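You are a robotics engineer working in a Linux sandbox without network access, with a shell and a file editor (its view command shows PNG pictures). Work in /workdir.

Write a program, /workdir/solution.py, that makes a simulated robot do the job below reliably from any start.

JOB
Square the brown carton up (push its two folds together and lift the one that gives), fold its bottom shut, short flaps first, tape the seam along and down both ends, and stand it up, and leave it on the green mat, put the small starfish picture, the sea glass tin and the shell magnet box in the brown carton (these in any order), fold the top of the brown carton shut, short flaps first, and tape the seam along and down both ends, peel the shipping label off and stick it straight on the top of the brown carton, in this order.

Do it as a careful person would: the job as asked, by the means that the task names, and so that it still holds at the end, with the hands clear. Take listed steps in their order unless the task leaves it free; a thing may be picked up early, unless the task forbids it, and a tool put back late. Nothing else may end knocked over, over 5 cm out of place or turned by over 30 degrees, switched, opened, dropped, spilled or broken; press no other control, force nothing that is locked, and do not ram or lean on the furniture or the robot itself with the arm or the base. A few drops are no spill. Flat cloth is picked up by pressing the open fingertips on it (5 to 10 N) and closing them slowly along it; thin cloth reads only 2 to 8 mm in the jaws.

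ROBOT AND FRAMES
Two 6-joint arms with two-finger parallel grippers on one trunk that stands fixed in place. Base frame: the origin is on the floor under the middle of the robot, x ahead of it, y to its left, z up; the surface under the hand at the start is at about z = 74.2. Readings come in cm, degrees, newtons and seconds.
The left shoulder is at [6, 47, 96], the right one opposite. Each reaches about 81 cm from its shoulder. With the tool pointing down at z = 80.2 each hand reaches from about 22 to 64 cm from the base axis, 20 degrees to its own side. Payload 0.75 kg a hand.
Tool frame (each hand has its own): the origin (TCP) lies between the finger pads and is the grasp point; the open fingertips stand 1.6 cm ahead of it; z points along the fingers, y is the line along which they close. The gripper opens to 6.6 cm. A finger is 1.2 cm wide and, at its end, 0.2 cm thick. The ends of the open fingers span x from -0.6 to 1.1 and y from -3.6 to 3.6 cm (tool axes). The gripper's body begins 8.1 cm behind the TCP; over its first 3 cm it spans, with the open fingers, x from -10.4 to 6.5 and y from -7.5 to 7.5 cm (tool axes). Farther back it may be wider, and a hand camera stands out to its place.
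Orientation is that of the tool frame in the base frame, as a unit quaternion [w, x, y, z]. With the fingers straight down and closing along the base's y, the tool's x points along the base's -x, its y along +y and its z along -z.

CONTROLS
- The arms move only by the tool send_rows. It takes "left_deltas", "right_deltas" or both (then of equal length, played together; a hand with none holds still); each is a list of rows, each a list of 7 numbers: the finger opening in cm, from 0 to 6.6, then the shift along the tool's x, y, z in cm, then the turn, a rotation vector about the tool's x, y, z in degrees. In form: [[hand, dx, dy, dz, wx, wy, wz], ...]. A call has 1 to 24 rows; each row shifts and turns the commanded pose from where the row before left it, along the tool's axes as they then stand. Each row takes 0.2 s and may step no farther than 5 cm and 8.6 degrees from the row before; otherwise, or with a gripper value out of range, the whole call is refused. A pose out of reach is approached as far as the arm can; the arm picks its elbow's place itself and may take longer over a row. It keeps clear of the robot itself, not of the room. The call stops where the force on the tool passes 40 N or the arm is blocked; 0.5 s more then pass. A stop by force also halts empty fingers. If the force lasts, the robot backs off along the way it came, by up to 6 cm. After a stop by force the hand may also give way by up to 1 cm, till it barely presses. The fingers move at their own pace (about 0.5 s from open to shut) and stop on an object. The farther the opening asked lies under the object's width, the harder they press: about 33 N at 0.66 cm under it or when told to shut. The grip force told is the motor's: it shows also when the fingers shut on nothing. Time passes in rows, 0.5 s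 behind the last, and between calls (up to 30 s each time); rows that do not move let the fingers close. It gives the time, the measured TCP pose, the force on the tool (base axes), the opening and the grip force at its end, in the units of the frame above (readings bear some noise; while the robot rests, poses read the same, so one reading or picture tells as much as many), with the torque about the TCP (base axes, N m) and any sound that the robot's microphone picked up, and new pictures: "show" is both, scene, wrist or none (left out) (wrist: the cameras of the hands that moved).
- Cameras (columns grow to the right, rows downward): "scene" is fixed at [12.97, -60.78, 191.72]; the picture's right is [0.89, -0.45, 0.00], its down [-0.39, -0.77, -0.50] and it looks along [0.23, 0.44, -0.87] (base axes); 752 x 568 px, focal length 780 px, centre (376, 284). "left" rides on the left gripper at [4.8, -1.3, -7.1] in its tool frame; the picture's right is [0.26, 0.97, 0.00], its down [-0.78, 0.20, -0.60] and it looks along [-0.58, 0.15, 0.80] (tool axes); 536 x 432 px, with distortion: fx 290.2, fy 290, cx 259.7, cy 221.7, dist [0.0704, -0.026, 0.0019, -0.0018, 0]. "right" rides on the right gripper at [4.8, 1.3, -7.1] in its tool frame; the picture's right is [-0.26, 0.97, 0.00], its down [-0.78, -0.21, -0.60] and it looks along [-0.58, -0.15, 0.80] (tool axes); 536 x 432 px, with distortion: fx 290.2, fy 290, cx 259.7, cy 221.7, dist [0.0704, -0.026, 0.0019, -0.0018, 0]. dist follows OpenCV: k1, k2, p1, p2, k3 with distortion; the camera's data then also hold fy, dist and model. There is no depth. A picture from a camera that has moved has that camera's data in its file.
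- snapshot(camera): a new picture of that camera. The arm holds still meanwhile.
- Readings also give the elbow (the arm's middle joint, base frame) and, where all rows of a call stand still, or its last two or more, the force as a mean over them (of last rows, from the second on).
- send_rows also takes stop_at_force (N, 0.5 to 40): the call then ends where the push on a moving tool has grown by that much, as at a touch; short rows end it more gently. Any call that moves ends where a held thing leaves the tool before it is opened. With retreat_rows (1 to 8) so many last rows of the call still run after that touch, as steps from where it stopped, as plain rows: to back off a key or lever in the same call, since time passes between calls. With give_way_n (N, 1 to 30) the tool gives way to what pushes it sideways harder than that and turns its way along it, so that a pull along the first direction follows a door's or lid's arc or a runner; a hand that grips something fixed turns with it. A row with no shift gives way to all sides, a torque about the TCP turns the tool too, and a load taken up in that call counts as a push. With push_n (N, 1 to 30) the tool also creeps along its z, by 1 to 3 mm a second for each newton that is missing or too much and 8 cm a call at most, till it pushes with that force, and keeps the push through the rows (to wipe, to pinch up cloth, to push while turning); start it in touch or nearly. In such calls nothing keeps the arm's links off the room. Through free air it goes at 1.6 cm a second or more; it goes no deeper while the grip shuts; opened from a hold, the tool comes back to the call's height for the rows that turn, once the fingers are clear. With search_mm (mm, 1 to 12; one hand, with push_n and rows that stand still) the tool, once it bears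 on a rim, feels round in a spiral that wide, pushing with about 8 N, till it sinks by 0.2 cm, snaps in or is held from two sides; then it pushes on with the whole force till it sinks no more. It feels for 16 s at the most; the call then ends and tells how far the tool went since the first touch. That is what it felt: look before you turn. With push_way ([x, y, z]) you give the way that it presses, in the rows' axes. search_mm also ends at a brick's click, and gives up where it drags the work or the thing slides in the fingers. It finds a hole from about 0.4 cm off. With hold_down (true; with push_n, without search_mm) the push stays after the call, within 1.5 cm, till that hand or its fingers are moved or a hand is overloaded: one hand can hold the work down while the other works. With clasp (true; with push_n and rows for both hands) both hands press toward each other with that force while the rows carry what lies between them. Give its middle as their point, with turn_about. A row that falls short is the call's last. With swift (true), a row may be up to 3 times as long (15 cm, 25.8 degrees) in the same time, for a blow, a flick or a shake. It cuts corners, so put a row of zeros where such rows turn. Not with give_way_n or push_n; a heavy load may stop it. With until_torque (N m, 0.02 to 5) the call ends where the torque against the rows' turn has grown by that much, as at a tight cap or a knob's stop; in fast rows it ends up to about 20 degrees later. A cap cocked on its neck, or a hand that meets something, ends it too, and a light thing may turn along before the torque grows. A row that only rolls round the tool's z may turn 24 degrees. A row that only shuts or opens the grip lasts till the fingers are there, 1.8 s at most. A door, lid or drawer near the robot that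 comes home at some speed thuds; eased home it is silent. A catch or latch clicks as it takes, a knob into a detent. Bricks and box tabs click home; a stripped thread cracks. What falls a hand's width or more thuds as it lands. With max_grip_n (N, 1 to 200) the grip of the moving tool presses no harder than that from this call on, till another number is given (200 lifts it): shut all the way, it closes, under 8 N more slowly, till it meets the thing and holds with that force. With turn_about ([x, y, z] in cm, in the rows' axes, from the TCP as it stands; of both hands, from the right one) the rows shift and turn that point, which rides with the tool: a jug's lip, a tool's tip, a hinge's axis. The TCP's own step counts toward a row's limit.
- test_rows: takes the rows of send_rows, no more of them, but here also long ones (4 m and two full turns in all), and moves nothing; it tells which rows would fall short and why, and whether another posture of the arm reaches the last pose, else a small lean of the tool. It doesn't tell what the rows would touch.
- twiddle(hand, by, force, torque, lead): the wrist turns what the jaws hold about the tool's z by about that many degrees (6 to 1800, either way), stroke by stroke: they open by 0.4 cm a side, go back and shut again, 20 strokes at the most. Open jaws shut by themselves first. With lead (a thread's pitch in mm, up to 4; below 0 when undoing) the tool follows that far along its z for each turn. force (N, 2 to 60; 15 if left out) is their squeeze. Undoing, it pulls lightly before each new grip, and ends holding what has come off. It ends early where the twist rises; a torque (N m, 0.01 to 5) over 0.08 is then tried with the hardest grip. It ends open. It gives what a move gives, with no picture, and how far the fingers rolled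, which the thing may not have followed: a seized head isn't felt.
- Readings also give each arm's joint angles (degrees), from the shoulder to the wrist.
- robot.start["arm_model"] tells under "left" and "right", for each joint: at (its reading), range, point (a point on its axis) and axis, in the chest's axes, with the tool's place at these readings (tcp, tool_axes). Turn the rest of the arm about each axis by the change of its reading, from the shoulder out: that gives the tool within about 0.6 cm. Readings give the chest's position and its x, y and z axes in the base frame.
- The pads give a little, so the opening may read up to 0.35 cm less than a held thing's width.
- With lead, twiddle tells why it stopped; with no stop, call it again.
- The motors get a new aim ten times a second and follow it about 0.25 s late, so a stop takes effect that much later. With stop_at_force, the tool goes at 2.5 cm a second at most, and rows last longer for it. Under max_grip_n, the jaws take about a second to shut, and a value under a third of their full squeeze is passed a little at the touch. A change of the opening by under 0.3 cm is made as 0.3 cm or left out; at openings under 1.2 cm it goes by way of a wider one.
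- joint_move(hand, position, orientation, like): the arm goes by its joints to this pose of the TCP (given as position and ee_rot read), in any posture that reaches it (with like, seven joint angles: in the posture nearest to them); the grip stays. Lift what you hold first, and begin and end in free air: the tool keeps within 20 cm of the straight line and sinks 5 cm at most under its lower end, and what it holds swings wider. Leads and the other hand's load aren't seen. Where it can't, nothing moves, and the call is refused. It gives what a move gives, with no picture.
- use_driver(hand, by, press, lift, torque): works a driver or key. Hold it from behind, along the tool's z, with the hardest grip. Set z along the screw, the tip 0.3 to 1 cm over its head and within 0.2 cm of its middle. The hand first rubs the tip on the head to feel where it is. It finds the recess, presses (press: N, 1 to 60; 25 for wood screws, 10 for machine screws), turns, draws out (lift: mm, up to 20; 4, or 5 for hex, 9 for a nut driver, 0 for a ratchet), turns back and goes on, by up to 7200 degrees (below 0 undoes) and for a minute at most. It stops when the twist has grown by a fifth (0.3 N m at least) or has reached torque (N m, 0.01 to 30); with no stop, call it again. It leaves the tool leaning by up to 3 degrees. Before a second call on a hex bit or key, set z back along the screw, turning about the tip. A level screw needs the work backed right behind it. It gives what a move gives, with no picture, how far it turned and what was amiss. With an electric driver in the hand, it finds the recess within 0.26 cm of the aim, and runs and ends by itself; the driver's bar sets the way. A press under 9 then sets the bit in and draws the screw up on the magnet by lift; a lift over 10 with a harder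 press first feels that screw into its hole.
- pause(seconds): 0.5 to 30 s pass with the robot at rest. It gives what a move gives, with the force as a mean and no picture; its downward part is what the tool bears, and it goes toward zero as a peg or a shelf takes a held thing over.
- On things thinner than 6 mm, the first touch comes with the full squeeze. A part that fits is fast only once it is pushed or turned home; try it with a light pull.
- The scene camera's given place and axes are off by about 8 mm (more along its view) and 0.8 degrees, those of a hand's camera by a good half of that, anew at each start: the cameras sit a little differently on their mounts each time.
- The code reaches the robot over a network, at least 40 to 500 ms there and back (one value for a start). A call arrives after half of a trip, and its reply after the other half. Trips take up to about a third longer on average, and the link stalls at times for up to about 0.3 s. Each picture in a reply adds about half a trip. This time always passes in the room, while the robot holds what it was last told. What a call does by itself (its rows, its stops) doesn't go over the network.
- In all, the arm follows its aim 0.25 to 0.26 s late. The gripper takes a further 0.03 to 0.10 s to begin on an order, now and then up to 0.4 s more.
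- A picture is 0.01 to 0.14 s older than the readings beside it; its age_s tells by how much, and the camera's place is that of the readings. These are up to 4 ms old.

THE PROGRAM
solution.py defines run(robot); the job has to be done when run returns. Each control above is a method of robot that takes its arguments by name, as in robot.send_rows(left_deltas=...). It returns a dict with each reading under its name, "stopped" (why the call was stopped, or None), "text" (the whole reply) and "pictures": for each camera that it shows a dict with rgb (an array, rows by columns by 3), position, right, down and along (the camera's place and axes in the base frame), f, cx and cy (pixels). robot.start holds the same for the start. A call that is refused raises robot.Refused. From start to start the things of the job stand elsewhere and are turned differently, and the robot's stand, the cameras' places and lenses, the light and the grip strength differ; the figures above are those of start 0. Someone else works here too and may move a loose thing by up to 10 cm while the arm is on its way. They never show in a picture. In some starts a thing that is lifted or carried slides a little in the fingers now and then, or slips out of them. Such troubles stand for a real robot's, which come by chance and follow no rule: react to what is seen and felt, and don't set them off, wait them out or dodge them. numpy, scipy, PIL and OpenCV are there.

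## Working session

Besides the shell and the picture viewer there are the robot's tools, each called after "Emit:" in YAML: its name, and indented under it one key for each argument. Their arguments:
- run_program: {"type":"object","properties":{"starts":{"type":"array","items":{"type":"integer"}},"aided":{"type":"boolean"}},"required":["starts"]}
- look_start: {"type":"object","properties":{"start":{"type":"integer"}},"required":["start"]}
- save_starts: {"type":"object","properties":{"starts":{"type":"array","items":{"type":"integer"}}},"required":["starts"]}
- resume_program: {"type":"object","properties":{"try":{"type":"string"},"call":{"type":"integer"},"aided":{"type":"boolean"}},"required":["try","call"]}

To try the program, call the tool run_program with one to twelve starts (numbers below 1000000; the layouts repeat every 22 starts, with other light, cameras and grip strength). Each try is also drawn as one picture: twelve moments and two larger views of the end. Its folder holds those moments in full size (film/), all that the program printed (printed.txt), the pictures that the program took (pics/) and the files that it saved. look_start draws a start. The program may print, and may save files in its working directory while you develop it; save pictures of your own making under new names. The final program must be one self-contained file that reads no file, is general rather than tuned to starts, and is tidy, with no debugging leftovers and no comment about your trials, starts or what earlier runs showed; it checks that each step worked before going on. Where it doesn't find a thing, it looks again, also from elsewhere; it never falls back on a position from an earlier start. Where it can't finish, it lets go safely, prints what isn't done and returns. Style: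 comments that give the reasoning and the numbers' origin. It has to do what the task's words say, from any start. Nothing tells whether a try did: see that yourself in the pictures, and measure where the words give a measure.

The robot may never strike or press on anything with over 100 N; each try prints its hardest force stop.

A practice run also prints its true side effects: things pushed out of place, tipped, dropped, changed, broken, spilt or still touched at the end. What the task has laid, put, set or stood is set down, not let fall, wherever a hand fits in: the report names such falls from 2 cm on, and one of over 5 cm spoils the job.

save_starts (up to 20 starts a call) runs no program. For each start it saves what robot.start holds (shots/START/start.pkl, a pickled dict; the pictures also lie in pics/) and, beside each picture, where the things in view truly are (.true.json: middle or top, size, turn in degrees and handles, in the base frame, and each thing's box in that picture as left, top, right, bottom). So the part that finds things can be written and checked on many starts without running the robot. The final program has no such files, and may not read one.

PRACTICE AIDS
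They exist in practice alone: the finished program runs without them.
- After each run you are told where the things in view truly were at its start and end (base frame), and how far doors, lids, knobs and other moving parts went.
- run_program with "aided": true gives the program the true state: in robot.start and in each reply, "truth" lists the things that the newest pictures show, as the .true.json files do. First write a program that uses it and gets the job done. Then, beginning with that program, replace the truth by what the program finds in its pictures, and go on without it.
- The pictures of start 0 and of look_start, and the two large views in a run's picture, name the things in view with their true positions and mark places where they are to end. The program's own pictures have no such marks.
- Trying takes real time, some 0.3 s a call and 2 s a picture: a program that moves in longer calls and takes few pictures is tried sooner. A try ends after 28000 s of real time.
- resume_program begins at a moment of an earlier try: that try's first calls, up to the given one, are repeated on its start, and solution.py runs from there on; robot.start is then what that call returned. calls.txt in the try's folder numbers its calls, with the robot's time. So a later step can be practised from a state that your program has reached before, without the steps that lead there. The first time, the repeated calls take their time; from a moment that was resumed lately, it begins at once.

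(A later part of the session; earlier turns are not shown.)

Emit:
run_program:
  starts: [20,21,88,89,90,91,92,93,94,95,96,97]

```text
start 20: the program ran to its end; ended at 1989 s after 1049 calls; force stops 0; side effects: none; picture: runs/085_start20/film.png
truly, at the start (base frame, cm): brown carton middle [41.9, -2.5, 74.4], turned -98.0 degrees; green mat top [42.8, -1.5, 74.2], turned -90.0 degrees; small starfish picture middle [33.6, 28.9, 75.6], turned -126.0 degrees; brown carton inside top [37.7, -1.9, 82.0], turned -98.0 degrees; sea glass tin middle [54.5, 40.9, 75.8], turned -74.0 degrees; shell magnet box middle [41.3, 41.0, 75.6], turned -76.0 degrees; shipping label middle [55.4, 28.6, 81.5], turned -97.0 degrees; brown carton front bottom flap middle [33.3, -1.2, 74.4], turned to 0.0 degrees (shut 90.0, open 0.0); brown carton left bottom flap middle [34.2, 2.2, 75.0], turned to 0.0 degrees (shut 90.0, open 0.0); brown carton back bottom flap middle [31.2, -16.1, 75.3], turned to 0.0 degrees (shut 90.0, open 0.0); brown carton left wall middle [42.4, 1.0, 75.0], turned to 2.0 degrees (shut 90.0, open 0.0); brown carton back wall middle [39.7, -17.3, 75.3], turned to 178.0 degrees (shut 90.0, open 0.0); brown carton front top flap middle [50.4, -3.7, 74.4], turned to 0.0 degrees (shut 90.0, open 0.0); brown carton left top flap middle [50.6, -0.2, 75.0], turned to 0.0 degrees (shut 90.0, open 0.0); brown carton back top flap middle [48.3, -18.6, 75.3], turned to 0.0 degrees (shut 90.0, open 0.0); label feeder middle [58.0, 28.3, 77.7], turned -97.0 degrees
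truly, at the end (base frame, cm): brown carton middle [47.9, 2.7, 79.2], turned -57.0 degrees; shipping label middle [41.6, -1.9, 84.2], turned -147.0 degrees; blue tape gun middle [38.6, -40.4, 76.9], turned 14.0 degrees
truly, parts that move: brown carton front bottom flap turns from 90 (shut) to 0 (open) degrees: 0 at the start, -4.8 to 90.3 on the way, 90 at the end; brown carton left bottom flap turns from 90 (shut) to 0 (open) degrees: 0 at the start, -1.2 to 142.6 on the way, 89.7 at the end; brown carton back bottom flap turns from 90 (shut) to 0 (open) degrees: 0 at the start, -7.9 to 90.3 on the way, 90 at the end; brown carton left wall turns from 90 (shut) to 0 (open) degrees: 2 at the start, 2 to 126.1 on the way, 89.5 at the end; brown carton back wall turns from 90 (shut) to 0 (open) degrees: 178 at the start, 53.9 to 178 on the way, 90.5 at the end; brown carton front top flap turns from 90 (shut) to 0 (open) degrees: 0 at the start, -112.7 to 90.3 on the way, 90.2 at the end; brown carton left top flap turns from 90 (shut) to 0 (open) degrees: 0 at the start, 0 to 135.5 on the way, 89.9 at the end; brown carton back top flap turns from 90 (shut) to 0 (open) degrees: 0 at the start, -111.8 to 90.3 on the way, 90.2 at the end
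The parcel is packed, taped and labelled.

start 21: the program ran to its end; ended at 1753 s after 937 calls; force stops 0; side effects: none; picture: runs/085_start21/film.png
truly, at the start (base frame, cm): brown carton middle [48.6, -1.4, 74.4], turned -106.0 degrees; green mat top [47.8, -6.5, 74.2], turned -90.0 degrees; small starfish picture middle [43.2, 28.8, 75.6], turned 77.0 degrees; brown carton inside top [44.6, -0.2, 82.0], turned -106.0 degrees; sea glass tin middle [32.8, 35.7, 75.8], turned -99.0 degrees; shell magnet box middle [52.1, 44.5, 75.6], turned 38.0 degrees; shipping label middle [58.3, 26.3, 81.5], turned -105.0 degrees; label feeder middle [60.8, 25.6, 77.7], turned -105.0 degrees; brown carton back bottom flap middle [36.1, -13.4, 75.3], turned to 0.0 degrees (shut 90.0, open 0.0); brown carton front bottom flap middle [40.3, 1.0, 74.4], turned to 0.0 degrees (shut 90.0, open 0.0); brown carton left bottom flap middle [41.7, 4.3, 75.0], turned to 0.0 degrees (shut 90.0, open 0.0); brown carton back wall middle [44.4, -15.8, 75.3], turned to 178.0 degrees (shut 90.0, open 0.0); brown carton left wall middle [49.6, 2.0, 75.0], turned to 2.0 degrees (shut 90.0, open 0.0); brown carton back top flap middle [52.7, -18.2, 75.3], turned to 0.0 degrees (shut 90.0, open 0.0); brown carton front top flap middle [56.9, -3.8, 74.4], turned to 0.0 degrees (shut 90.0, open 0.0); brown carton left top flap middle [57.5, -0.3, 75.0], turned to 0.0 degrees (shut 90.0, open 0.0)
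truly, at the end (base frame, cm): brown carton middle [53.3, -2.9, 79.2], turned -58.0 degrees; shipping label middle [46.8, -6.6, 84.2], turned -149.0 degrees
truly, parts that move: brown carton back bottom flap turns from 90 (shut) to 0 (open) degrees: 0 at the start, -5.4 to 90.3 on the way, 90 at the end; brown carton front bottom flap turns from 90 (shut) to 0 (open) degrees: 0 at the start, -1.4 to 90.3 on the way, 90 at the end; brown carton left bottom flap turns from 90 (shut) to 0 (open) degrees: 0 at the start, -0.6 to 143.5 on the way, 89.7 at the end; brown carton back wall turns from 90 (shut) to 0 (open) degrees: 178 at the start, 55 to 178 on the way, 90.8 at the end; brown carton left wall turns from 90 (shut) to 0 (open) degrees: 2 at the start, 2 to 125 on the way, 89.2 at the end; brown carton back top flap turns from 90 (shut) to 0 (open) degrees: 0 at the start, -102.6 to 90.3 on the way, 90.2 at the end; brown carton front top flap turns from 90 (shut) to 0 (open) degrees: 0 at the start, -108.2 to 90.3 on the way, 90.2 at the end; brown carton left top flap turns from 90 (shut) to 0 (open) degrees: 0 at the start, -1 to 135.5 on the way, 89.9 at the end
The parcel is packed, taped and labelled.

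start 88: the program ran to its end; ended at 1765 s after 944 calls; force stops 0; side effects: none; picture: runs/085_start88/film.png
truly, at the start (base frame, cm): brown carton middle [41.6, -6.6, 74.4], turned -109.0 degrees; green mat top [42.8, -1.5, 74.2], turned -90.0 degrees; small starfish picture middle [30.9, 25.2, 75.6], turned -174.0 degrees; brown carton inside top [37.6, -5.3, 82.0], turned -109.0 degrees; sea glass tin middle [45.2, 34.5, 75.8], turned -127.0 degrees; shell magnet box middle [35.5, 41.8, 75.6], turned -58.0 degrees; shipping label middle [62.9, 25.7, 81.5], turned -67.0 degrees; label feeder middle [65.3, 26.7, 77.7], turned -67.0 degrees; brown carton front bottom flap middle [33.4, -3.9, 74.4], turned to 0.0 degrees (shut 90.0, open 0.0); brown carton left bottom flap middle [34.9, -0.7, 75.0], turned to 0.0 degrees (shut 90.0, open 0.0); brown carton back bottom flap middle [28.6, -18.1, 75.3], turned to 0.0 degrees (shut 90.0, open 0.0); brown carton left wall middle [42.7, -3.3, 75.0], turned to 2.0 degrees (shut 90.0, open 0.0); brown carton back wall middle [36.8, -20.8, 75.3], turned to 178.0 degrees (shut 90.0, open 0.0); brown carton left top flap middle [50.5, -5.9, 75.0], turned to 0.0 degrees (shut 90.0, open 0.0); brown carton front top flap middle [49.8, -9.4, 74.4], turned to 0.0 degrees (shut 90.0, open 0.0); brown carton back top flap middle [45.0, -23.6, 75.3], turned to 0.0 degrees (shut 90.0, open 0.0)
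truly, at the end (base frame, cm): brown carton middle [48.1, 2.6, 79.2], turned -57.0 degrees; shipping label middle [42.0, -2.1, 84.2], turned -147.0 degrees
truly, parts that move: brown carton front bottom flap turns from 90 (shut) to 0 (open) degrees: 0 at the start, -2.4 to 90.4 on the way, 90 at the end; brown carton left bottom flap turns from 90 (shut) to 0 (open) degrees: 0 at the start, -0.7 to 142.6 on the way, 89.7 at the end; brown carton back bottom flap turns from 90 (shut) to 0 (open) degrees: 0 at the start, -7.5 to 90.3 on the way, 90 at the end; brown carton left wall turns from 90 (shut) to 0 (open) degrees: 2 at the start, 2 to 124.5 on the way, 89.4 at the end; brown carton back wall turns from 90 (shut) to 0 (open) degrees: 178 at the start, 55.5 to 178 on the way, 90.6 at the end; brown carton left top flap turns from 90 (shut) to 0 (open) degrees: 0 at the start, -1.2 to 135.5 on the way, 89.9 at the end; brown carton front top flap turns from 90 (shut) to 0 (open) degrees: 0 at the start, -111.3 to 90.3 on the way, 90.2 at the end; brown carton back top flap turns from 90 (shut) to 0 (open) degrees: 0 at the start, -109.9 to 90.3 on the way, 90.2 at the end
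The parcel is packed, taped and labelled.

start 89: the program ran to its end; ended at 1711 s after 841 calls; force stops 0; side effects: none; picture: runs/085_start89/film.png
truly, at the start (base frame, cm): brown carton middle [46.6, -4.0, 74.4], turned -98.0 degrees; green mat top [42.8, -1.5, 74.2], turned -90.0 degrees; small starfish picture middle [38.2, 24.7, 75.7], turned 41.0 degrees; brown carton inside top [42.4, -3.4, 82.0], turned -98.0 degrees; sea glass tin middle [32.6, 38.0, 75.8], turned 125.0 degrees; shell magnet box middle [48.2, 39.5, 75.6], turned 144.0 degrees; shipping label middle [64.7, 28.0, 81.5], turned -97.0 degrees; brown carton left bottom flap middle [38.9, 0.7, 75.0], turned to 0.0 degrees (shut 90.0, open 0.0); brown carton front bottom flap middle [38.0, -2.7, 74.4], turned to 0.0 degrees (shut 90.0, open 0.0); brown carton back bottom flap middle [35.9, -17.6, 75.3], turned to 0.0 degrees (shut 90.0, open 0.0); brown carton left wall middle [47.1, -0.5, 75.0], turned to 2.0 degrees (shut 90.0, open 0.0); label feeder middle [67.3, 27.7, 77.7], turned -97.0 degrees; brown carton right bottom flap middle [35.8, -21.1, 74.6], turned to -0.0 degrees (shut 90.0, open 0.0); brown carton back wall middle [44.4, -18.8, 75.3], turned to 178.0 degrees (shut 90.0, open 0.0); brown carton right wall middle [43.9, -22.3, 74.6], turned to 2.0 degrees (shut 90.0, open 0.0); brown carton left top flap middle [55.2, -1.7, 75.0], turned to 0.0 degrees (shut 90.0, open 0.0)
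truly, at the end (base frame, cm): brown carton middle [48.1, 2.0, 79.2], turned -58.0 degrees; shipping label middle [42.0, -2.1, 84.2], turned -147.0 degrees
truly, parts that move: brown carton left bottom flap turns from 90 (shut) to 0 (open) degrees: 0 at the start, -0.1 to 142.6 on the way, 89.7 at the end; brown carton front bottom flap turns from 90 (shut) to 0 (open) degrees: 0 at the start, -2.7 to 90.3 on the way, 90 at the end; brown carton back bottom flap turns from 90 (shut) to 0 (open) degrees: 0 at the start, -7.1 to 90.3 on the way, 90 at the end; brown carton left wall turns from 90 (shut) to 0 (open) degrees: 2 at the start, 2 to 127.5 on the way, 89.3 at the end; brown carton right bottom flap turns from 90 (shut) to 0 (open) degrees: -0 at the start, -1.3 to 143.6 on the way, 89.7 at the end; brown carton back wall turns from 90 (shut) to 0 (open) degrees: 178 at the start, 52.5 to 178 on the way, 90.7 at the end; brown carton right wall turns from 90 (shut) to 0 (open) degrees: 2 at the start, 2 to 127.5 on the way, 89.3 at the end; brown carton left top flap turns from 90 (shut) to 0 (open) degrees: 0 at the start, -3.4 to 135.4 on the way, 89.9 at the end
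The parcel is packed, taped and labelled.

start 90: the program ran to its end; ended at 1825 s after 966 calls; force stops 0; side effects: none; picture: runs/085_start90/film.png
truly, at the start (base frame, cm): brown carton middle [44.2, 6.6, 74.4], turned -109.0 degrees; green mat top [42.8, -1.5, 74.2], turned -90.0 degrees; small starfish picture middle [28.4, 34.5, 75.6], turned 99.0 degrees; brown carton inside top [40.2, 8.0, 82.0], turned -109.0 degrees; sea glass tin middle [62.3, 43.6, 75.8], turned 47.0 degrees; shell magnet box middle [41.6, 31.8, 75.6], turned -44.0 degrees; shipping label middle [58.6, 28.8, 81.5], turned -95.0 degrees; brown carton back bottom flap middle [31.1, -4.7, 75.3], turned to 0.0 degrees (shut 90.0, open 0.0); brown carton right bottom flap middle [30.3, -8.1, 74.6], turned to -0.0 degrees (shut 90.0, open 0.0); brown carton back wall middle [39.2, -7.5, 75.3], turned to 178.0 degrees (shut 90.0, open 0.0); brown carton right wall middle [38.1, -10.9, 74.6], turned to 2.0 degrees (shut 90.0, open 0.0); brown carton front bottom flap middle [36.0, 9.5, 74.4], turned to 0.0 degrees (shut 90.0, open 0.0); brown carton left bottom flap middle [37.6, 12.6, 75.0], turned to 0.0 degrees (shut 90.0, open 0.0); brown carton left wall middle [45.3, 9.9, 75.0], turned to 2.0 degrees (shut 90.0, open 0.0); brown carton back top flap middle [47.4, -10.4, 75.3], turned to 0.0 degrees (shut 90.0, open 0.0); label feeder middle [61.2, 28.6, 77.7], turned -95.0 degrees
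truly, at the end (base frame, cm): brown carton middle [47.8, 2.2, 79.2], turned -58.0 degrees; shipping label middle [41.5, -1.8, 84.2], turned -149.0 degrees
truly, parts that move: brown carton back bottom flap turns from 90 (shut) to 0 (open) degrees: 0 at the start, -4.9 to 90.3 on the way, 90 at the end; brown carton right bottom flap turns from 90 (shut) to 0 (open) degrees: -0 at the start, -1.7 to 143.6 on the way, 89.7 at the end; brown carton back wall turns from 90 (shut) to 0 (open) degrees: 178 at the start, 55.2 to 178 on the way, 90.2 at the end; brown carton right wall turns from 90 (shut) to 0 (open) degrees: 2 at the start, 2 to 124.8 on the way, 89.8 at the end; brown carton front bottom flap turns from 90 (shut) to 0 (open) degrees: 0 at the start, -4 to 90.3 on the way, 90 at the end; brown carton left bottom flap turns from 90 (shut) to 0 (open) degrees: 0 at the start, -1.7 to 142 on the way, 89.7 at the end; brown carton left wall turns from 90 (shut) to 0 (open) degrees: 2 at the start, 2 to 124.8 on the way, 89.8 at the end; brown carton back top flap turns from 90 (shut) to 0 (open) degrees: 0 at the start, -108.2 to 90.3 on the way, 90.1 at the end
The parcel is packed, taped and labelled.

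start 91: the program ran to its end; ended at 1704 s after 906 calls; force stops 0; side effects: none; picture: runs/085_start91/film.png
truly, at the start (base frame, cm): brown carton middle [46.1, -3.0, 74.4], turned -112.0 degrees; green mat top [42.8, -1.5, 74.2], turned -90.0 degrees; small starfish picture middle [28.0, 27.9, 75.6], turned 35.0 degrees; brown carton inside top [42.3, -1.4, 82.0], turned -112.0 degrees; sea glass tin middle [40.2, 39.9, 75.8], turned -37.0 degrees; shell magnet box middle [47.4, 26.9, 75.6], turned 166.0 degrees; shipping label middle [67.1, 25.9, 81.5], turned -105.0 degrees; brown carton back bottom flap middle [32.5, -13.5, 75.3], turned to 0.0 degrees (shut 90.0, open 0.0); brown carton right bottom flap middle [31.5, -16.9, 74.6], turned to -0.0 degrees (shut 90.0, open 0.0); brown carton back wall middle [40.4, -16.8, 75.3], turned to 178.0 degrees (shut 90.0, open 0.0); brown carton front bottom flap middle [38.2, 0.3, 74.4], turned to 0.0 degrees (shut 90.0, open 0.0); brown carton left bottom flap middle [39.9, 3.4, 75.0], turned to 0.0 degrees (shut 90.0, open 0.0); brown carton right wall middle [39.1, -20.1, 74.6], turned to 2.0 degrees (shut 90.0, open 0.0); brown carton left wall middle [47.5, 0.3, 75.0], turned to 2.0 degrees (shut 90.0, open 0.0); brown carton back top flap middle [48.4, -20.1, 75.3], turned to 0.0 degrees (shut 90.0, open 0.0); brown carton right top flap middle [46.7, -23.2, 74.6], turned to -0.0 degrees (shut 90.0, open 0.0)
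truly, at the end (base frame, cm): shipping label middle [41.5, -1.5, 84.2], turned -149.0 degrees
truly, parts that move: brown carton back bottom flap turns from 90 (shut) to 0 (open) degrees: 0 at the start, -5.1 to 90.3 on the way, 90 at the end; brown carton right bottom flap turns from 90 (shut) to 0 (open) degrees: -0 at the start, -1.2 to 143 on the way, 89.7 at the end; brown carton back wall turns from 90 (shut) to 0 (open) degrees: 178 at the start, 54.5 to 178 on the way, 90.4 at the end; brown carton front bottom flap turns from 90 (shut) to 0 (open) degrees: 0 at the start, -3.4 to 90.3 on the way, 90 at the end; brown carton left bottom flap turns from 90 (shut) to 0 (open) degrees: 0 at the start, -1 to 142.4 on the way, 89.7 at the end; brown carton right wall turns from 90 (shut) to 0 (open) degrees: 2 at the start, 2 to 125.5 on the way, 89.6 at the end; brown carton left wall turns from 90 (shut) to 0 (open) degrees: 2 at the start, 2 to 125.5 on the way, 89.6 at the end; brown carton back top flap turns from 90 (shut) to 0 (open) degrees: 0 at the start, -109.5 to 90.3 on the way, 90.1 at the end
The parcel is packed, taped and labelled.

start 92: the program ran to its end; ended at 2317 s after 1212 calls; force stops 0; side effects: none; picture: runs/085_start92/film.png
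truly, at the start (base frame, cm): brown carton middle [47.9, 6.5, 74.4], turned -98.0 degrees; green mat top [42.8, -1.5, 74.2], turned -90.0 degrees; small starfish picture middle [35.3, 29.3, 75.6], turned 162.0 degrees; brown carton inside top [43.7, 7.1, 82.0], turned -98.0 degrees; sea glass tin middle [27.9, 41.2, 75.8], turned -70.0 degrees; shell magnet box middle [38.1, 39.6, 75.6], turned -152.0 degrees; shipping label middle [51.8, 29.3, 81.5], turned -79.0 degrees; brown carton back bottom flap middle [37.1, -7.1, 75.3], turned to 0.0 degrees (shut 90.0, open 0.0); brown carton front bottom flap middle [39.3, 7.7, 74.4], turned to 0.0 degrees (shut 90.0, open 0.0); brown carton left bottom flap middle [40.2, 11.2, 75.0], turned to 0.0 degrees (shut 90.0, open 0.0); brown carton back wall middle [45.7, -8.4, 75.3], turned to 178.0 degrees (shut 90.0, open 0.0); brown carton left wall middle [48.4, 9.9, 75.0], turned to 2.0 degrees (shut 90.0, open 0.0); brown carton back top flap middle [54.2, -9.6, 75.3], turned to 0.0 degrees (shut 90.0, open 0.0); brown carton front top flap middle [56.4, 5.2, 74.4], turned to 0.0 degrees (shut 90.0, open 0.0); brown carton left top flap middle [56.6, 8.7, 75.0], turned to 0.0 degrees (shut 90.0, open 0.0); label feeder middle [54.4, 29.8, 77.7], turned -79.0 degrees
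truly, at the end (base frame, cm): brown carton middle [48.4, 2.5, 79.2], turned -57.0 degrees; shipping label middle [42.1, -2.2, 84.2], turned -148.0 degrees; blue tape gun middle [39.1, -42.2, 76.7], turned -27.0 degrees
truly, parts that move: brown carton back bottom flap turns from 90 (shut) to 0 (open) degrees: 0 at the start, -5.1 to 90.3 on the way, 90 at the end; brown carton front bottom flap turns from 90 (shut) to 0 (open) degrees: 0 at the start, -3 to 90.3 on the way, 90 at the end; brown carton left bottom flap turns from 90 (shut) to 0 (open) degrees: 0 at the start, -2 to 143.5 on the way, 89.7 at the end; brown carton back wall turns from 90 (shut) to 0 (open) degrees: 178 at the start, 54.3 to 178 on the way, 90.7 at the end; brown carton left wall turns from 90 (shut) to 0 (open) degrees: 2 at the start, 2 to 125.7 on the way, 89.3 at the end; brown carton back top flap turns from 90 (shut) to 0 (open) degrees: 0 at the start, -110.5 to 90.3 on the way, 90.2 at the end; brown carton front top flap turns from 90 (shut) to 0 (open) degrees: 0 at the start, -107.5 to 90.3 on the way, 90.2 at the end; brown carton left top flap turns from 90 (shut) to 0 (open) degrees: 0 at the start, -0.2 to 135.5 on the way, 89.9 at the end
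Trouble on the way to fold and tape its top: the tape gun was not found.
Trouble on the way to leave the tape gun in its place: the tape gun was not found.
Trouble on the way to leave the tape gun in its place: the tape gun was not found.
Trouble on the way to leave the tape gun in its place: the tape gun was not found.
Not done: leave the tape gun in its place.

start 93: the program ran to its end; ended at 1665 s after 907 calls; force stops 0; side effects: none; picture: runs/085_start93/film.png
truly, at the start (base frame, cm): brown carton middle [43.2, -4.0, 74.4], turned -95.0 degrees; green mat top [42.8, -1.5, 74.2], turned -90.0 degrees; small starfish picture middle [40.9, 28.7, 75.6], turned 2.0 degrees; brown carton inside top [39.1, -3.6, 82.0], turned -95.0 degrees; sea glass tin middle [27.8, 43.6, 75.8], turned -18.0 degrees; shell magnet box middle [45.3, 38.6, 75.6], turned -61.0 degrees; shipping label middle [58.1, 28.3, 81.5], turned -101.0 degrees; brown carton front bottom flap middle [34.7, -3.1, 74.4], turned to 0.0 degrees (shut 90.0, open 0.0); brown carton left bottom flap middle [35.4, 0.3, 75.0], turned to 0.0 degrees (shut 90.0, open 0.0); brown carton left wall middle [43.6, -0.5, 75.0], turned to 2.0 degrees (shut 90.0, open 0.0); brown carton back bottom flap middle [33.2, -18.1, 75.3], turned to 0.0 degrees (shut 90.0, open 0.0); brown carton back wall middle [41.8, -18.9, 75.3], turned to 178.0 degrees (shut 90.0, open 0.0); brown carton left top flap middle [51.8, -1.2, 75.0], turned to 0.0 degrees (shut 90.0, open 0.0); brown carton front top flap middle [51.8, -4.8, 74.4], turned to 0.0 degrees (shut 90.0, open 0.0); brown carton back top flap middle [50.4, -19.7, 75.3], turned to 0.0 degrees (shut 90.0, open 0.0); label feeder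 middle [60.6, 27.8, 77.7], turned -101.0 degrees
truly, at the end (base frame, cm): brown carton middle [48.0, 2.9, 79.2], turned -57.0 degrees; shipping label middle [41.6, -0.9, 84.2], turned -148.0 degrees
truly, parts that move: brown carton front bottom flap turns from 90 (shut) to 0 (open) degrees: 0 at the start, -2.8 to 90.3 on the way, 90 at the end; brown carton left bottom flap turns from 90 (shut) to 0 (open) degrees: 0 at the start, -1.7 to 144 on the way, 89.7 at the end; brown carton left wall turns from 90 (shut) to 0 (open) degrees: 2 at the start, 2 to 125.1 on the way, 89.3 at the end; brown carton back bottom flap turns from 90 (shut) to 0 (open) degrees: 0 at the start, -8.3 to 90.3 on the way, 90 at the end; brown carton back wall turns from 90 (shut) to 0 (open) degrees: 178 at the start, 54.9 to 178 on the way, 90.7 at the end; brown carton left top flap turns from 90 (shut) to 0 (open) degrees: 0 at the start, -0.5 to 135.5 on the way, 89.9 at the end; brown carton front top flap turns from 90 (shut) to 0 (open) degrees: 0 at the start, -106.5 to 90.3 on the way, 90.2 at the end; brown carton back top flap turns from 90 (shut) to 0 (open) degrees: 0 at the start, -105.8 to 90.3 on the way, 90.2 at the end
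The parcel is packed, taped and labelled.

start 94: the program ran to its end; ended at 1809 s after 946 calls; force stops 0; side effects: none; picture: runs/085_start94/film.png
truly, at the start (base frame, cm): brown carton middle [38.2, -3.2, 74.4], turned -108.0 degrees; green mat top [42.8, -1.5, 74.2], turned -90.0 degrees; small starfish picture middle [34.2, 30.6, 75.6], turned -16.0 degrees; brown carton inside top [34.2, -1.9, 82.0], turned -108.0 degrees; sea glass tin middle [32.0, 41.7, 75.8], turned 108.0 degrees; shell magnet box middle [52.8, 41.6, 75.6], turned -60.0 degrees; shipping label middle [60.0, 28.3, 81.5], turned -117.0 degrees; brown carton left wall middle [39.3, 0.1, 75.0], turned to 2.0 degrees (shut 90.0, open 0.0); brown carton left bottom flap middle [31.5, 2.7, 75.0], turned to 0.0 degrees (shut 90.0, open 0.0); brown carton front bottom flap middle [30.0, -0.5, 74.4], turned to 0.0 degrees (shut 90.0, open 0.0); brown carton left top flap middle [47.1, -2.5, 75.0], turned to 0.0 degrees (shut 90.0, open 0.0); brown carton front top flap middle [46.4, -5.9, 74.4], turned to 0.0 degrees (shut 90.0, open 0.0); brown carton back wall middle [33.4, -17.4, 75.3], turned to 178.0 degrees (shut 90.0, open 0.0); brown carton back bottom flap middle [25.2, -14.7, 75.3], turned to 0.0 degrees (shut 90.0, open 0.0); label feeder middle [62.4, 27.1, 77.7], turned -117.0 degrees; brown carton back top flap middle [41.6, -20.2, 75.3], turned to 0.0 degrees (shut 90.0, open 0.0)
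truly, at the end (base frame, cm): brown carton middle [47.7, 2.1, 79.2], turned -59.0 degrees; shipping label middle [41.2, -1.7, 84.2], turned -148.0 degrees
truly, parts that move: brown carton left wall turns from 90 (shut) to 0 (open) degrees: 2 at the start, 2 to 124.3 on the way, 89.3 at the end; brown carton left bottom flap turns from 90 (shut) to 0 (open) degrees: 0 at the start, -0.4 to 143.1 on the way, 89.7 at the end; brown carton front bottom flap turns from 90 (shut) to 0 (open) degrees: 0 at the start, -6.1 to 90.3 on the way, 90 at the end; brown carton left top flap turns from 90 (shut) to 0 (open) degrees: 0 at the start, -0.3 to 135.4 on the way, 89.9 at the end; brown carton front top flap turns from 90 (shut) to 0 (open) degrees: 0 at the start, -105.3 to 90.3 on the way, 90.2 at the end; brown carton back wall turns from 90 (shut) to 0 (open) degrees: 178 at the start, 55.7 to 178 on the way, 90.7 at the end; brown carton back bottom flap turns from 90 (shut) to 0 (open) degrees: 0 at the start, -7.7 to 90.3 on the way, 90 at the end; brown carton back top flap turns from 90 (shut) to 0 (open) degrees: 0 at the start, -109.4 to 90.3 on the way, 90.1 at the end
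The parcel is packed, taped and labelled.

start 95: the program ran to its end; ended at 1739 s after 919 calls; force stops 0; side effects: none; picture: runs/085_start95/film.png
truly, at the start (base frame, cm): brown carton middle [47.6, -3.5, 74.4], turned -98.0 degrees; green mat top [47.8, -6.5, 74.2], turned -90.0 degrees; small starfish picture middle [34.0, 24.7, 75.6], turned -88.0 degrees; brown carton inside top [43.4, -2.9, 82.0], turned -98.0 degrees; sea glass tin middle [33.1, 36.7, 75.8], turned 51.0 degrees; shell magnet box middle [43.6, 24.9, 75.6], turned -105.0 degrees; shipping label middle [67.3, 18.4, 81.5], turned -74.0 degrees; brown carton back bottom flap middle [37.0, -17.1, 75.3], turned to 0.0 degrees (shut 90.0, open 0.0); brown carton front bottom flap middle [39.0, -2.3, 74.4], turned to 0.0 degrees (shut 90.0, open 0.0); brown carton back wall middle [45.5, -18.3, 75.3], turned to 178.0 degrees (shut 90.0, open 0.0); brown carton left bottom flap middle [39.9, 1.1, 75.0], turned to 0.0 degrees (shut 90.0, open 0.0); brown carton left wall middle [48.1, 0.0, 75.0], turned to 2.0 degrees (shut 90.0, open 0.0); brown carton back top flap middle [54.1, -19.5, 75.3], turned to 0.0 degrees (shut 90.0, open 0.0); brown carton front top flap middle [56.1, -4.7, 74.4], turned to 0.0 degrees (shut 90.0, open 0.0); brown carton left top flap middle [56.2, -1.1, 75.0], turned to 0.0 degrees (shut 90.0, open 0.0); blue tape gun middle [49.0, -42.3, 76.9], turned 17.0 degrees
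truly, at the end (base frame, cm): brown carton middle [52.6, -1.8, 79.2], turned -57.0 degrees; shipping label middle [46.1, -6.3, 84.2], turned -146.0 degrees
truly, parts that move: brown carton back bottom flap turns from 90 (shut) to 0 (open) degrees: 0 at the start, -5.9 to 90.3 on the way, 90 at the end; brown carton front bottom flap turns from 90 (shut) to 0 (open) degrees: 0 at the start, -3.6 to 90.3 on the way, 90 at the end; brown carton back wall turns from 90 (shut) to 0 (open) degrees: 178 at the start, 55.7 to 178 on the way, 90.7 at the end; brown carton left bottom flap turns from 90 (shut) to 0 (open) degrees: 0 at the start, -0.5 to 142.8 on the way, 89.7 at the end; brown carton left wall turns from 90 (shut) to 0 (open) degrees: 2 at the start, 2 to 124.3 on the way, 89.3 at the end; brown carton back top flap turns from 90 (shut) to 0 (open) degrees: 0 at the start, -105.5 to 90.3 on the way, 90.1 at the end; brown carton front top flap turns from 90 (shut) to 0 (open) degrees: 0 at the start, -111.1 to 90.3 on the way, 90.2 at the end; brown carton left top flap turns from 90 (shut) to 0 (open) degrees: 0 at the start, -0.3 to 135.5 on the way, 89.9 at the end
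The parcel is packed, taped and labelled.

start 96: the program ran to its end; ended at 1623 s after 873 calls; force stops 0; side effects: none; picture: runs/085_start96/film.png
truly, at the start (base frame, cm): brown carton middle [43.1, -3.3, 74.4], turned -115.0 degrees; green mat top [42.8, -1.5, 74.2], turned -90.0 degrees; small starfish picture middle [38.7, 35.8, 75.6], turned 94.0 degrees; brown carton inside top [39.3, -1.5, 82.0], turned -115.0 degrees; sea glass tin middle [28.2, 27.5, 75.8], turned 57.0 degrees; shell magnet box middle [54.1, 34.1, 75.6], turned 95.0 degrees; shipping label middle [66.0, 25.1, 81.5], turned -74.0 degrees; brown carton front bottom flap middle [35.3, 0.4, 74.4], turned to 0.0 degrees (shut 90.0, open 0.0); brown carton left bottom flap middle [37.1, 3.4, 75.0], turned to 0.0 degrees (shut 90.0, open 0.0); brown carton back bottom flap middle [28.8, -13.1, 75.3], turned to 0.0 degrees (shut 90.0, open 0.0); brown carton left wall middle [44.6, -0.1, 75.0], turned to 2.0 degrees (shut 90.0, open 0.0); brown carton back wall middle [36.6, -16.8, 75.3], turned to 178.0 degrees (shut 90.0, open 0.0); brown carton front top flap middle [50.8, -7.0, 74.4], turned to 0.0 degrees (shut 90.0, open 0.0); brown carton left top flap middle [52.0, -3.7, 75.0], turned to 0.0 degrees (shut 90.0, open 0.0); brown carton back top flap middle [44.4, -20.6, 75.3], turned to 0.0 degrees (shut 90.0, open 0.0); carton leaflet middle [73.4, -6.6, 87.3], turned -90.0 degrees
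truly, at the end (base frame, cm): brown carton middle [48.0, 2.5, 79.2], turned -58.0 degrees; shipping label middle [41.6, -2.1, 84.2], turned -147.0 degrees
truly, parts that move: brown carton front bottom flap turns from 90 (shut) to 0 (open) degrees: 0 at the start, -2.9 to 90.4 on the way, 90 at the end; brown carton left bottom flap turns from 90 (shut) to 0 (open) degrees: 0 at the start, -0.2 to 144.1 on the way, 89.7 at the end; brown carton back bottom flap turns from 90 (shut) to 0 (open) degrees: 0 at the start, -5.5 to 90.3 on the way, 90 at the end; brown carton left wall turns from 90 (shut) to 0 (open) degrees: 2 at the start, 2 to 125.8 on the way, 89.1 at the end; brown carton back wall turns from 90 (shut) to 0 (open) degrees: 178 at the start, 54.2 to 178 on the way, 90.9 at the end; brown carton front top flap turns from 90 (shut) to 0 (open) degrees: 0 at the start, -100.6 to 90.3 on the way, 90.3 at the end; brown carton left top flap turns from 90 (shut) to 0 (open) degrees: 0 at the start, 0 to 135.4 on the way, 89.9 at the end; brown carton back top flap turns from 90 (shut) to 0 (open) degrees: 0 at the start, -108.6 to 90.3 on the way, 90.2 at the end
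The parcel is packed, taped and labelled.

start 97: the program ran to its end; ended at 2170 s after 957 calls; force stops 0; side effects: none; picture: runs/085_start97/film.png
truly, at the start (base frame, cm): brown carton middle [39.0, 5.4, 74.4], turned -100.0 degrees; green mat top [37.8, -1.5, 74.2], turned -90.0 degrees; small starfish picture middle [23.9, 28.3, 75.6], turned 3.0 degrees; brown carton inside top [34.9, 6.1, 82.0], turned -100.0 degrees; sea glass tin middle [33.1, 40.5, 75.8], turned 101.0 degrees; shell magnet box middle [52.8, 42.5, 75.6], turned 115.0 degrees; shipping label middle [48.2, 29.4, 81.5], turned -91.0 degrees; brown carton back bottom flap middle [27.9, -7.9, 75.3], turned to 0.0 degrees (shut 90.0, open 0.0); label feeder middle [50.8, 29.3, 77.7], turned -91.0 degrees; brown carton back wall middle [36.4, -9.4, 75.3], turned to 178.0 degrees (shut 90.0, open 0.0); brown carton front bottom flap middle [30.5, 6.9, 74.4], turned to 0.0 degrees (shut 90.0, open 0.0); brown carton right bottom flap middle [27.7, -11.4, 74.6], turned to -0.0 degrees (shut 90.0, open 0.0); brown carton left bottom flap middle [31.5, 10.3, 75.0], turned to 0.0 degrees (shut 90.0, open 0.0); brown carton right wall middle [35.8, -12.8, 74.6], turned to 2.0 degrees (shut 90.0, open 0.0); brown carton left wall middle [39.6, 8.9, 75.0], turned to 2.0 degrees (shut 90.0, open 0.0); brown carton back top flap middle [44.9, -10.9, 75.3], turned to 0.0 degrees (shut 90.0, open 0.0)
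truly, at the end (base frame, cm): brown carton middle [43.0, 2.5, 79.2], turned -56.0 degrees; shipping label middle [36.9, -1.6, 84.2], turned -147.0 degrees
truly, parts that move: brown carton back bottom flap turns from 90 (shut) to 0 (open) degrees: 0 at the start, -5.1 to 90.3 on the way, 90 at the end; brown carton back wall turns from 90 (shut) to 0 (open) degrees: 178 at the start, 52.5 to 178 on the way, 90.3 at the end; brown carton front bottom flap turns from 90 (shut) to 0 (open) degrees: 0 at the start, -2.9 to 90.3 on the way, 90 at the end; brown carton right bottom flap turns from 90 (shut) to 0 (open) degrees: -0 at the start, -0.8 to 143.9 on the way, 89.7 at the end; brown carton left bottom flap turns from 90 (shut) to 0 (open) degrees: 0 at the start, -0.9 to 143.2 on the way, 89.7 at the end; brown carton right wall turns from 90 (shut) to 0 (open) degrees: 2 at the start, 2 to 127.5 on the way, 89.7 at the end; brown carton left wall turns from 90 (shut) to 0 (open) degrees: 2 at the start, 2 to 127.5 on the way, 89.7 at the end; brown carton back top flap turns from 90 (shut) to 0 (open) degrees: 0 at the start, -109.7 to 90.3 on the way, 90 at the end
The parcel is packed, taped and labelled.
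```

```bash
cd /workdir; cat tmp/ends.py; python3 tmp/ends.py 085; ls runs/085_start92 runs/085_start92/film; ls runs/085_start92/pics | wc -l; ls runs/085_start92/pics | tail -80 | tr '\n' ' '
```

```text
import sys,glob,cv2,numpy as np,os
run=sys.argv[1]; ims=[]
for d in sorted(glob.glob(f'/workdir/runs/{run}_start*'),key=lambda s:int(s.split('start')[1])):
    f=cv2.imread(d+'/film.png'); 
    if not ims: print(f.shape)
    im=cv2.imread(sorted(glob.glob(d+'/film/*'))[-1]); cv2.putText(im,d.split('start')[1],(5,30),0,1,(255,255,255),2); ims.append(im)
while len(ims)%3: ims.append(0*ims[0])
cv2.imwrite('/workdir/tmp/m.png',np.vstack([np.hstack(ims[i:i+3]) for i in range(0,len(ims),3)]))
(1000, 1280, 3)
runs/085_start92:
calls.txt
film
film.png
pics
printed.txt
solution.py

runs/085_start92/film:
00_0s.png
01_105s.png
02_245s.png
03_590s.png
04_847s.png
05_1083s.png
06_1250s.png
07_1471s.png
08_1670s.png
09_1959s.png
10_2135s.png
11_2317s.png
308
609_scene.json 609_scene.png 619_scene.json 619_scene.png 641_scene.json 641_scene.png 651_scene.json 651_scene.png 674_scene.json 674_scene.png 679_left.json 679_left.png 684_left.json 684_left.png 702_scene.json 702_scene.png 715_left.json 715_left.png 718_left.json 718_left.png 723_left.json 723_left.png 729_left.json 729_left.png 733_left.json 733_left.png 739_left.json 739_left.png 756_scene.json 756_scene.png 771_left.json 771_left.png 776_left.json 776_left.png 782_left.json 782_left.png 799_scene.json 799_scene.png 812_left.json 812_left.png 825_scene.json 825_scene.png 848_scene.json 848_scene.png 856_scene.json 856_scene.png 873_right.json 873_right.png 891_right.json 891_right.png 898_right.json 898_right.png 901_scene.json 901_scene.png 933_scene.json 933_scene.png 956_right.json 956_right.png 965_right.json 965_right.png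 970_scene.json 970_scene.png 973_right.json 973_right.png 976_right.json 976_right.png 979_right.json 979_right.png 982_right.json 982_right.png 985_right.json 985_right.png 988_right.json 988_right.png 992_right.json 992_right.png 995_right.json 995_right.png 998_right.json 998_right.png 
```

View /workdir/runs/085_start92/film.png

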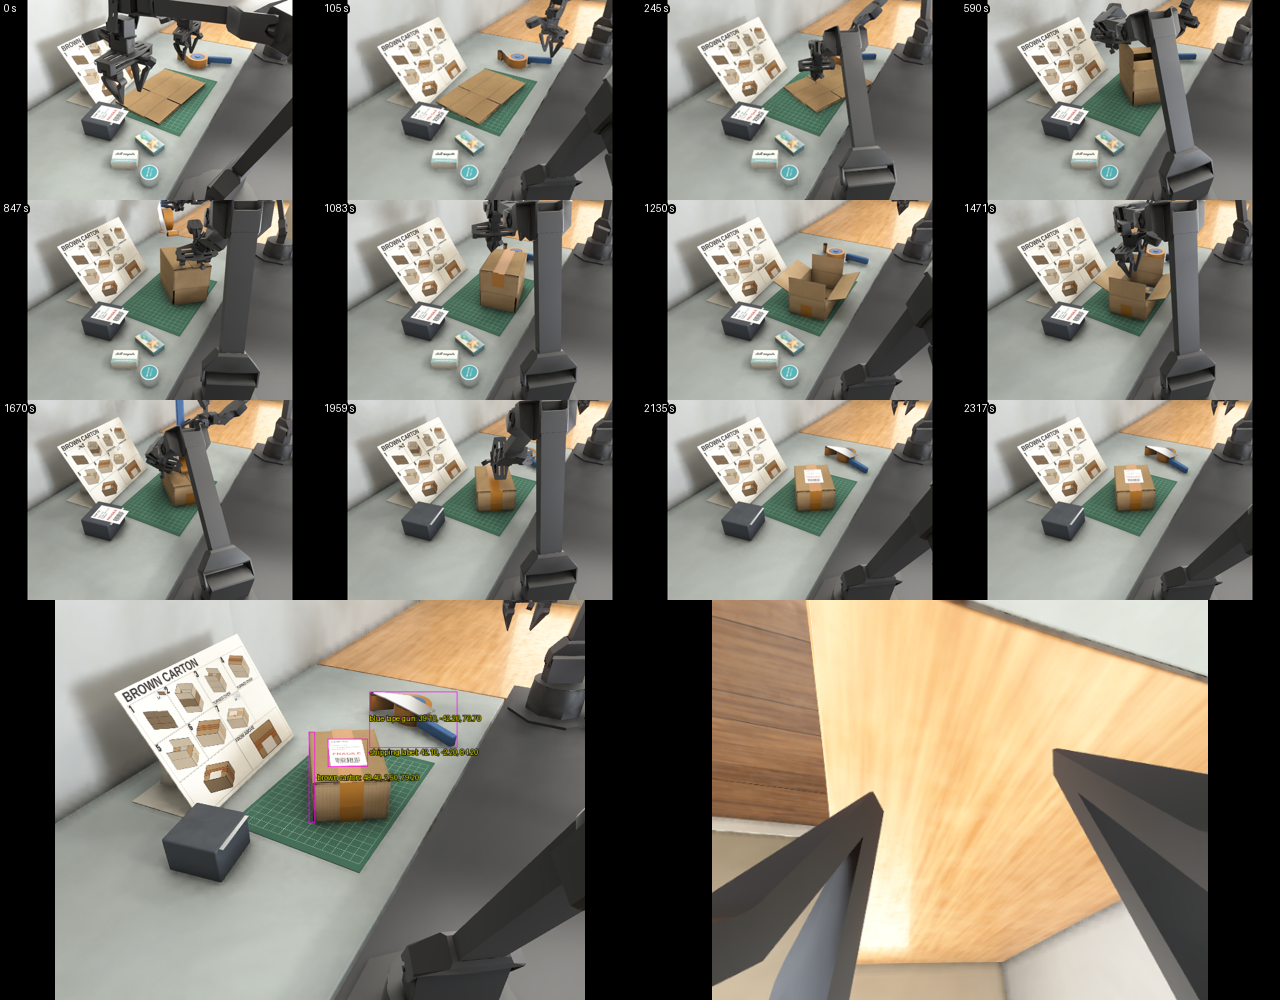

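```bash
cd /workdir; sed -n 935,972p runs/085_start92/calls.txt | cut -c1-260; python3 - <<'E'
import cv2,numpy as np
d='/workdir/runs/085_start92/pics/'
ims=[cv2.resize(cv2.imread(d+n+'.png'),(536,432)) for n in ('891_right','898_right','933_scene','956_right','965_right','970_scene','973_right','976_right','979_right')]
cv2.imwrite('/workdir/tmp/m2.png',np.vstack([np.hstack(ims[i:i+3]) for i in (0,3,6)]))
E
```

```text
935 1777.9 s snapshot
936 1781.2 s send_rows
937 1782.3 s pause
938 1782.5 s snapshot
939 1788.3 s send_rows
940 1789.2 s send_rows
941 1790.3 s pause
942 1790.4 s snapshot
943 1793.8 s send_rows
944 1794.9 s pause
945 1795.0 s snapshot
946 1799.2 s send_rows
947 1800.3 s pause
948 1800.5 s snapshot
949 1805.4 s send_rows
950 1806.5 s pause
951 1806.6 s snapshot
952 1808.2 s joint_move
953 1809.1 s joint_move
954 1810.5 s send_rows
955 1812.8 s send_rows
956 1814.0 s send_rows
957 1816.2 s send_rows
958 1818.9 s send_rows
959 1824.1 s send_rows
960 1829.2 s send_rows
961 1830.0 s send_rows
962 1831.1 s pause
963 1831.2 s snapshot
964 1835.5 s pause
965 1835.6 s snapshot
966 1841.2 s send_rows
967 1845.9 s send_rows
968 1847.0 s pause
969 1847.2 s snapshot
970 1852.3 s send_rows
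971 1857.0 s send_rows
972 1861.5 s send_rows
```

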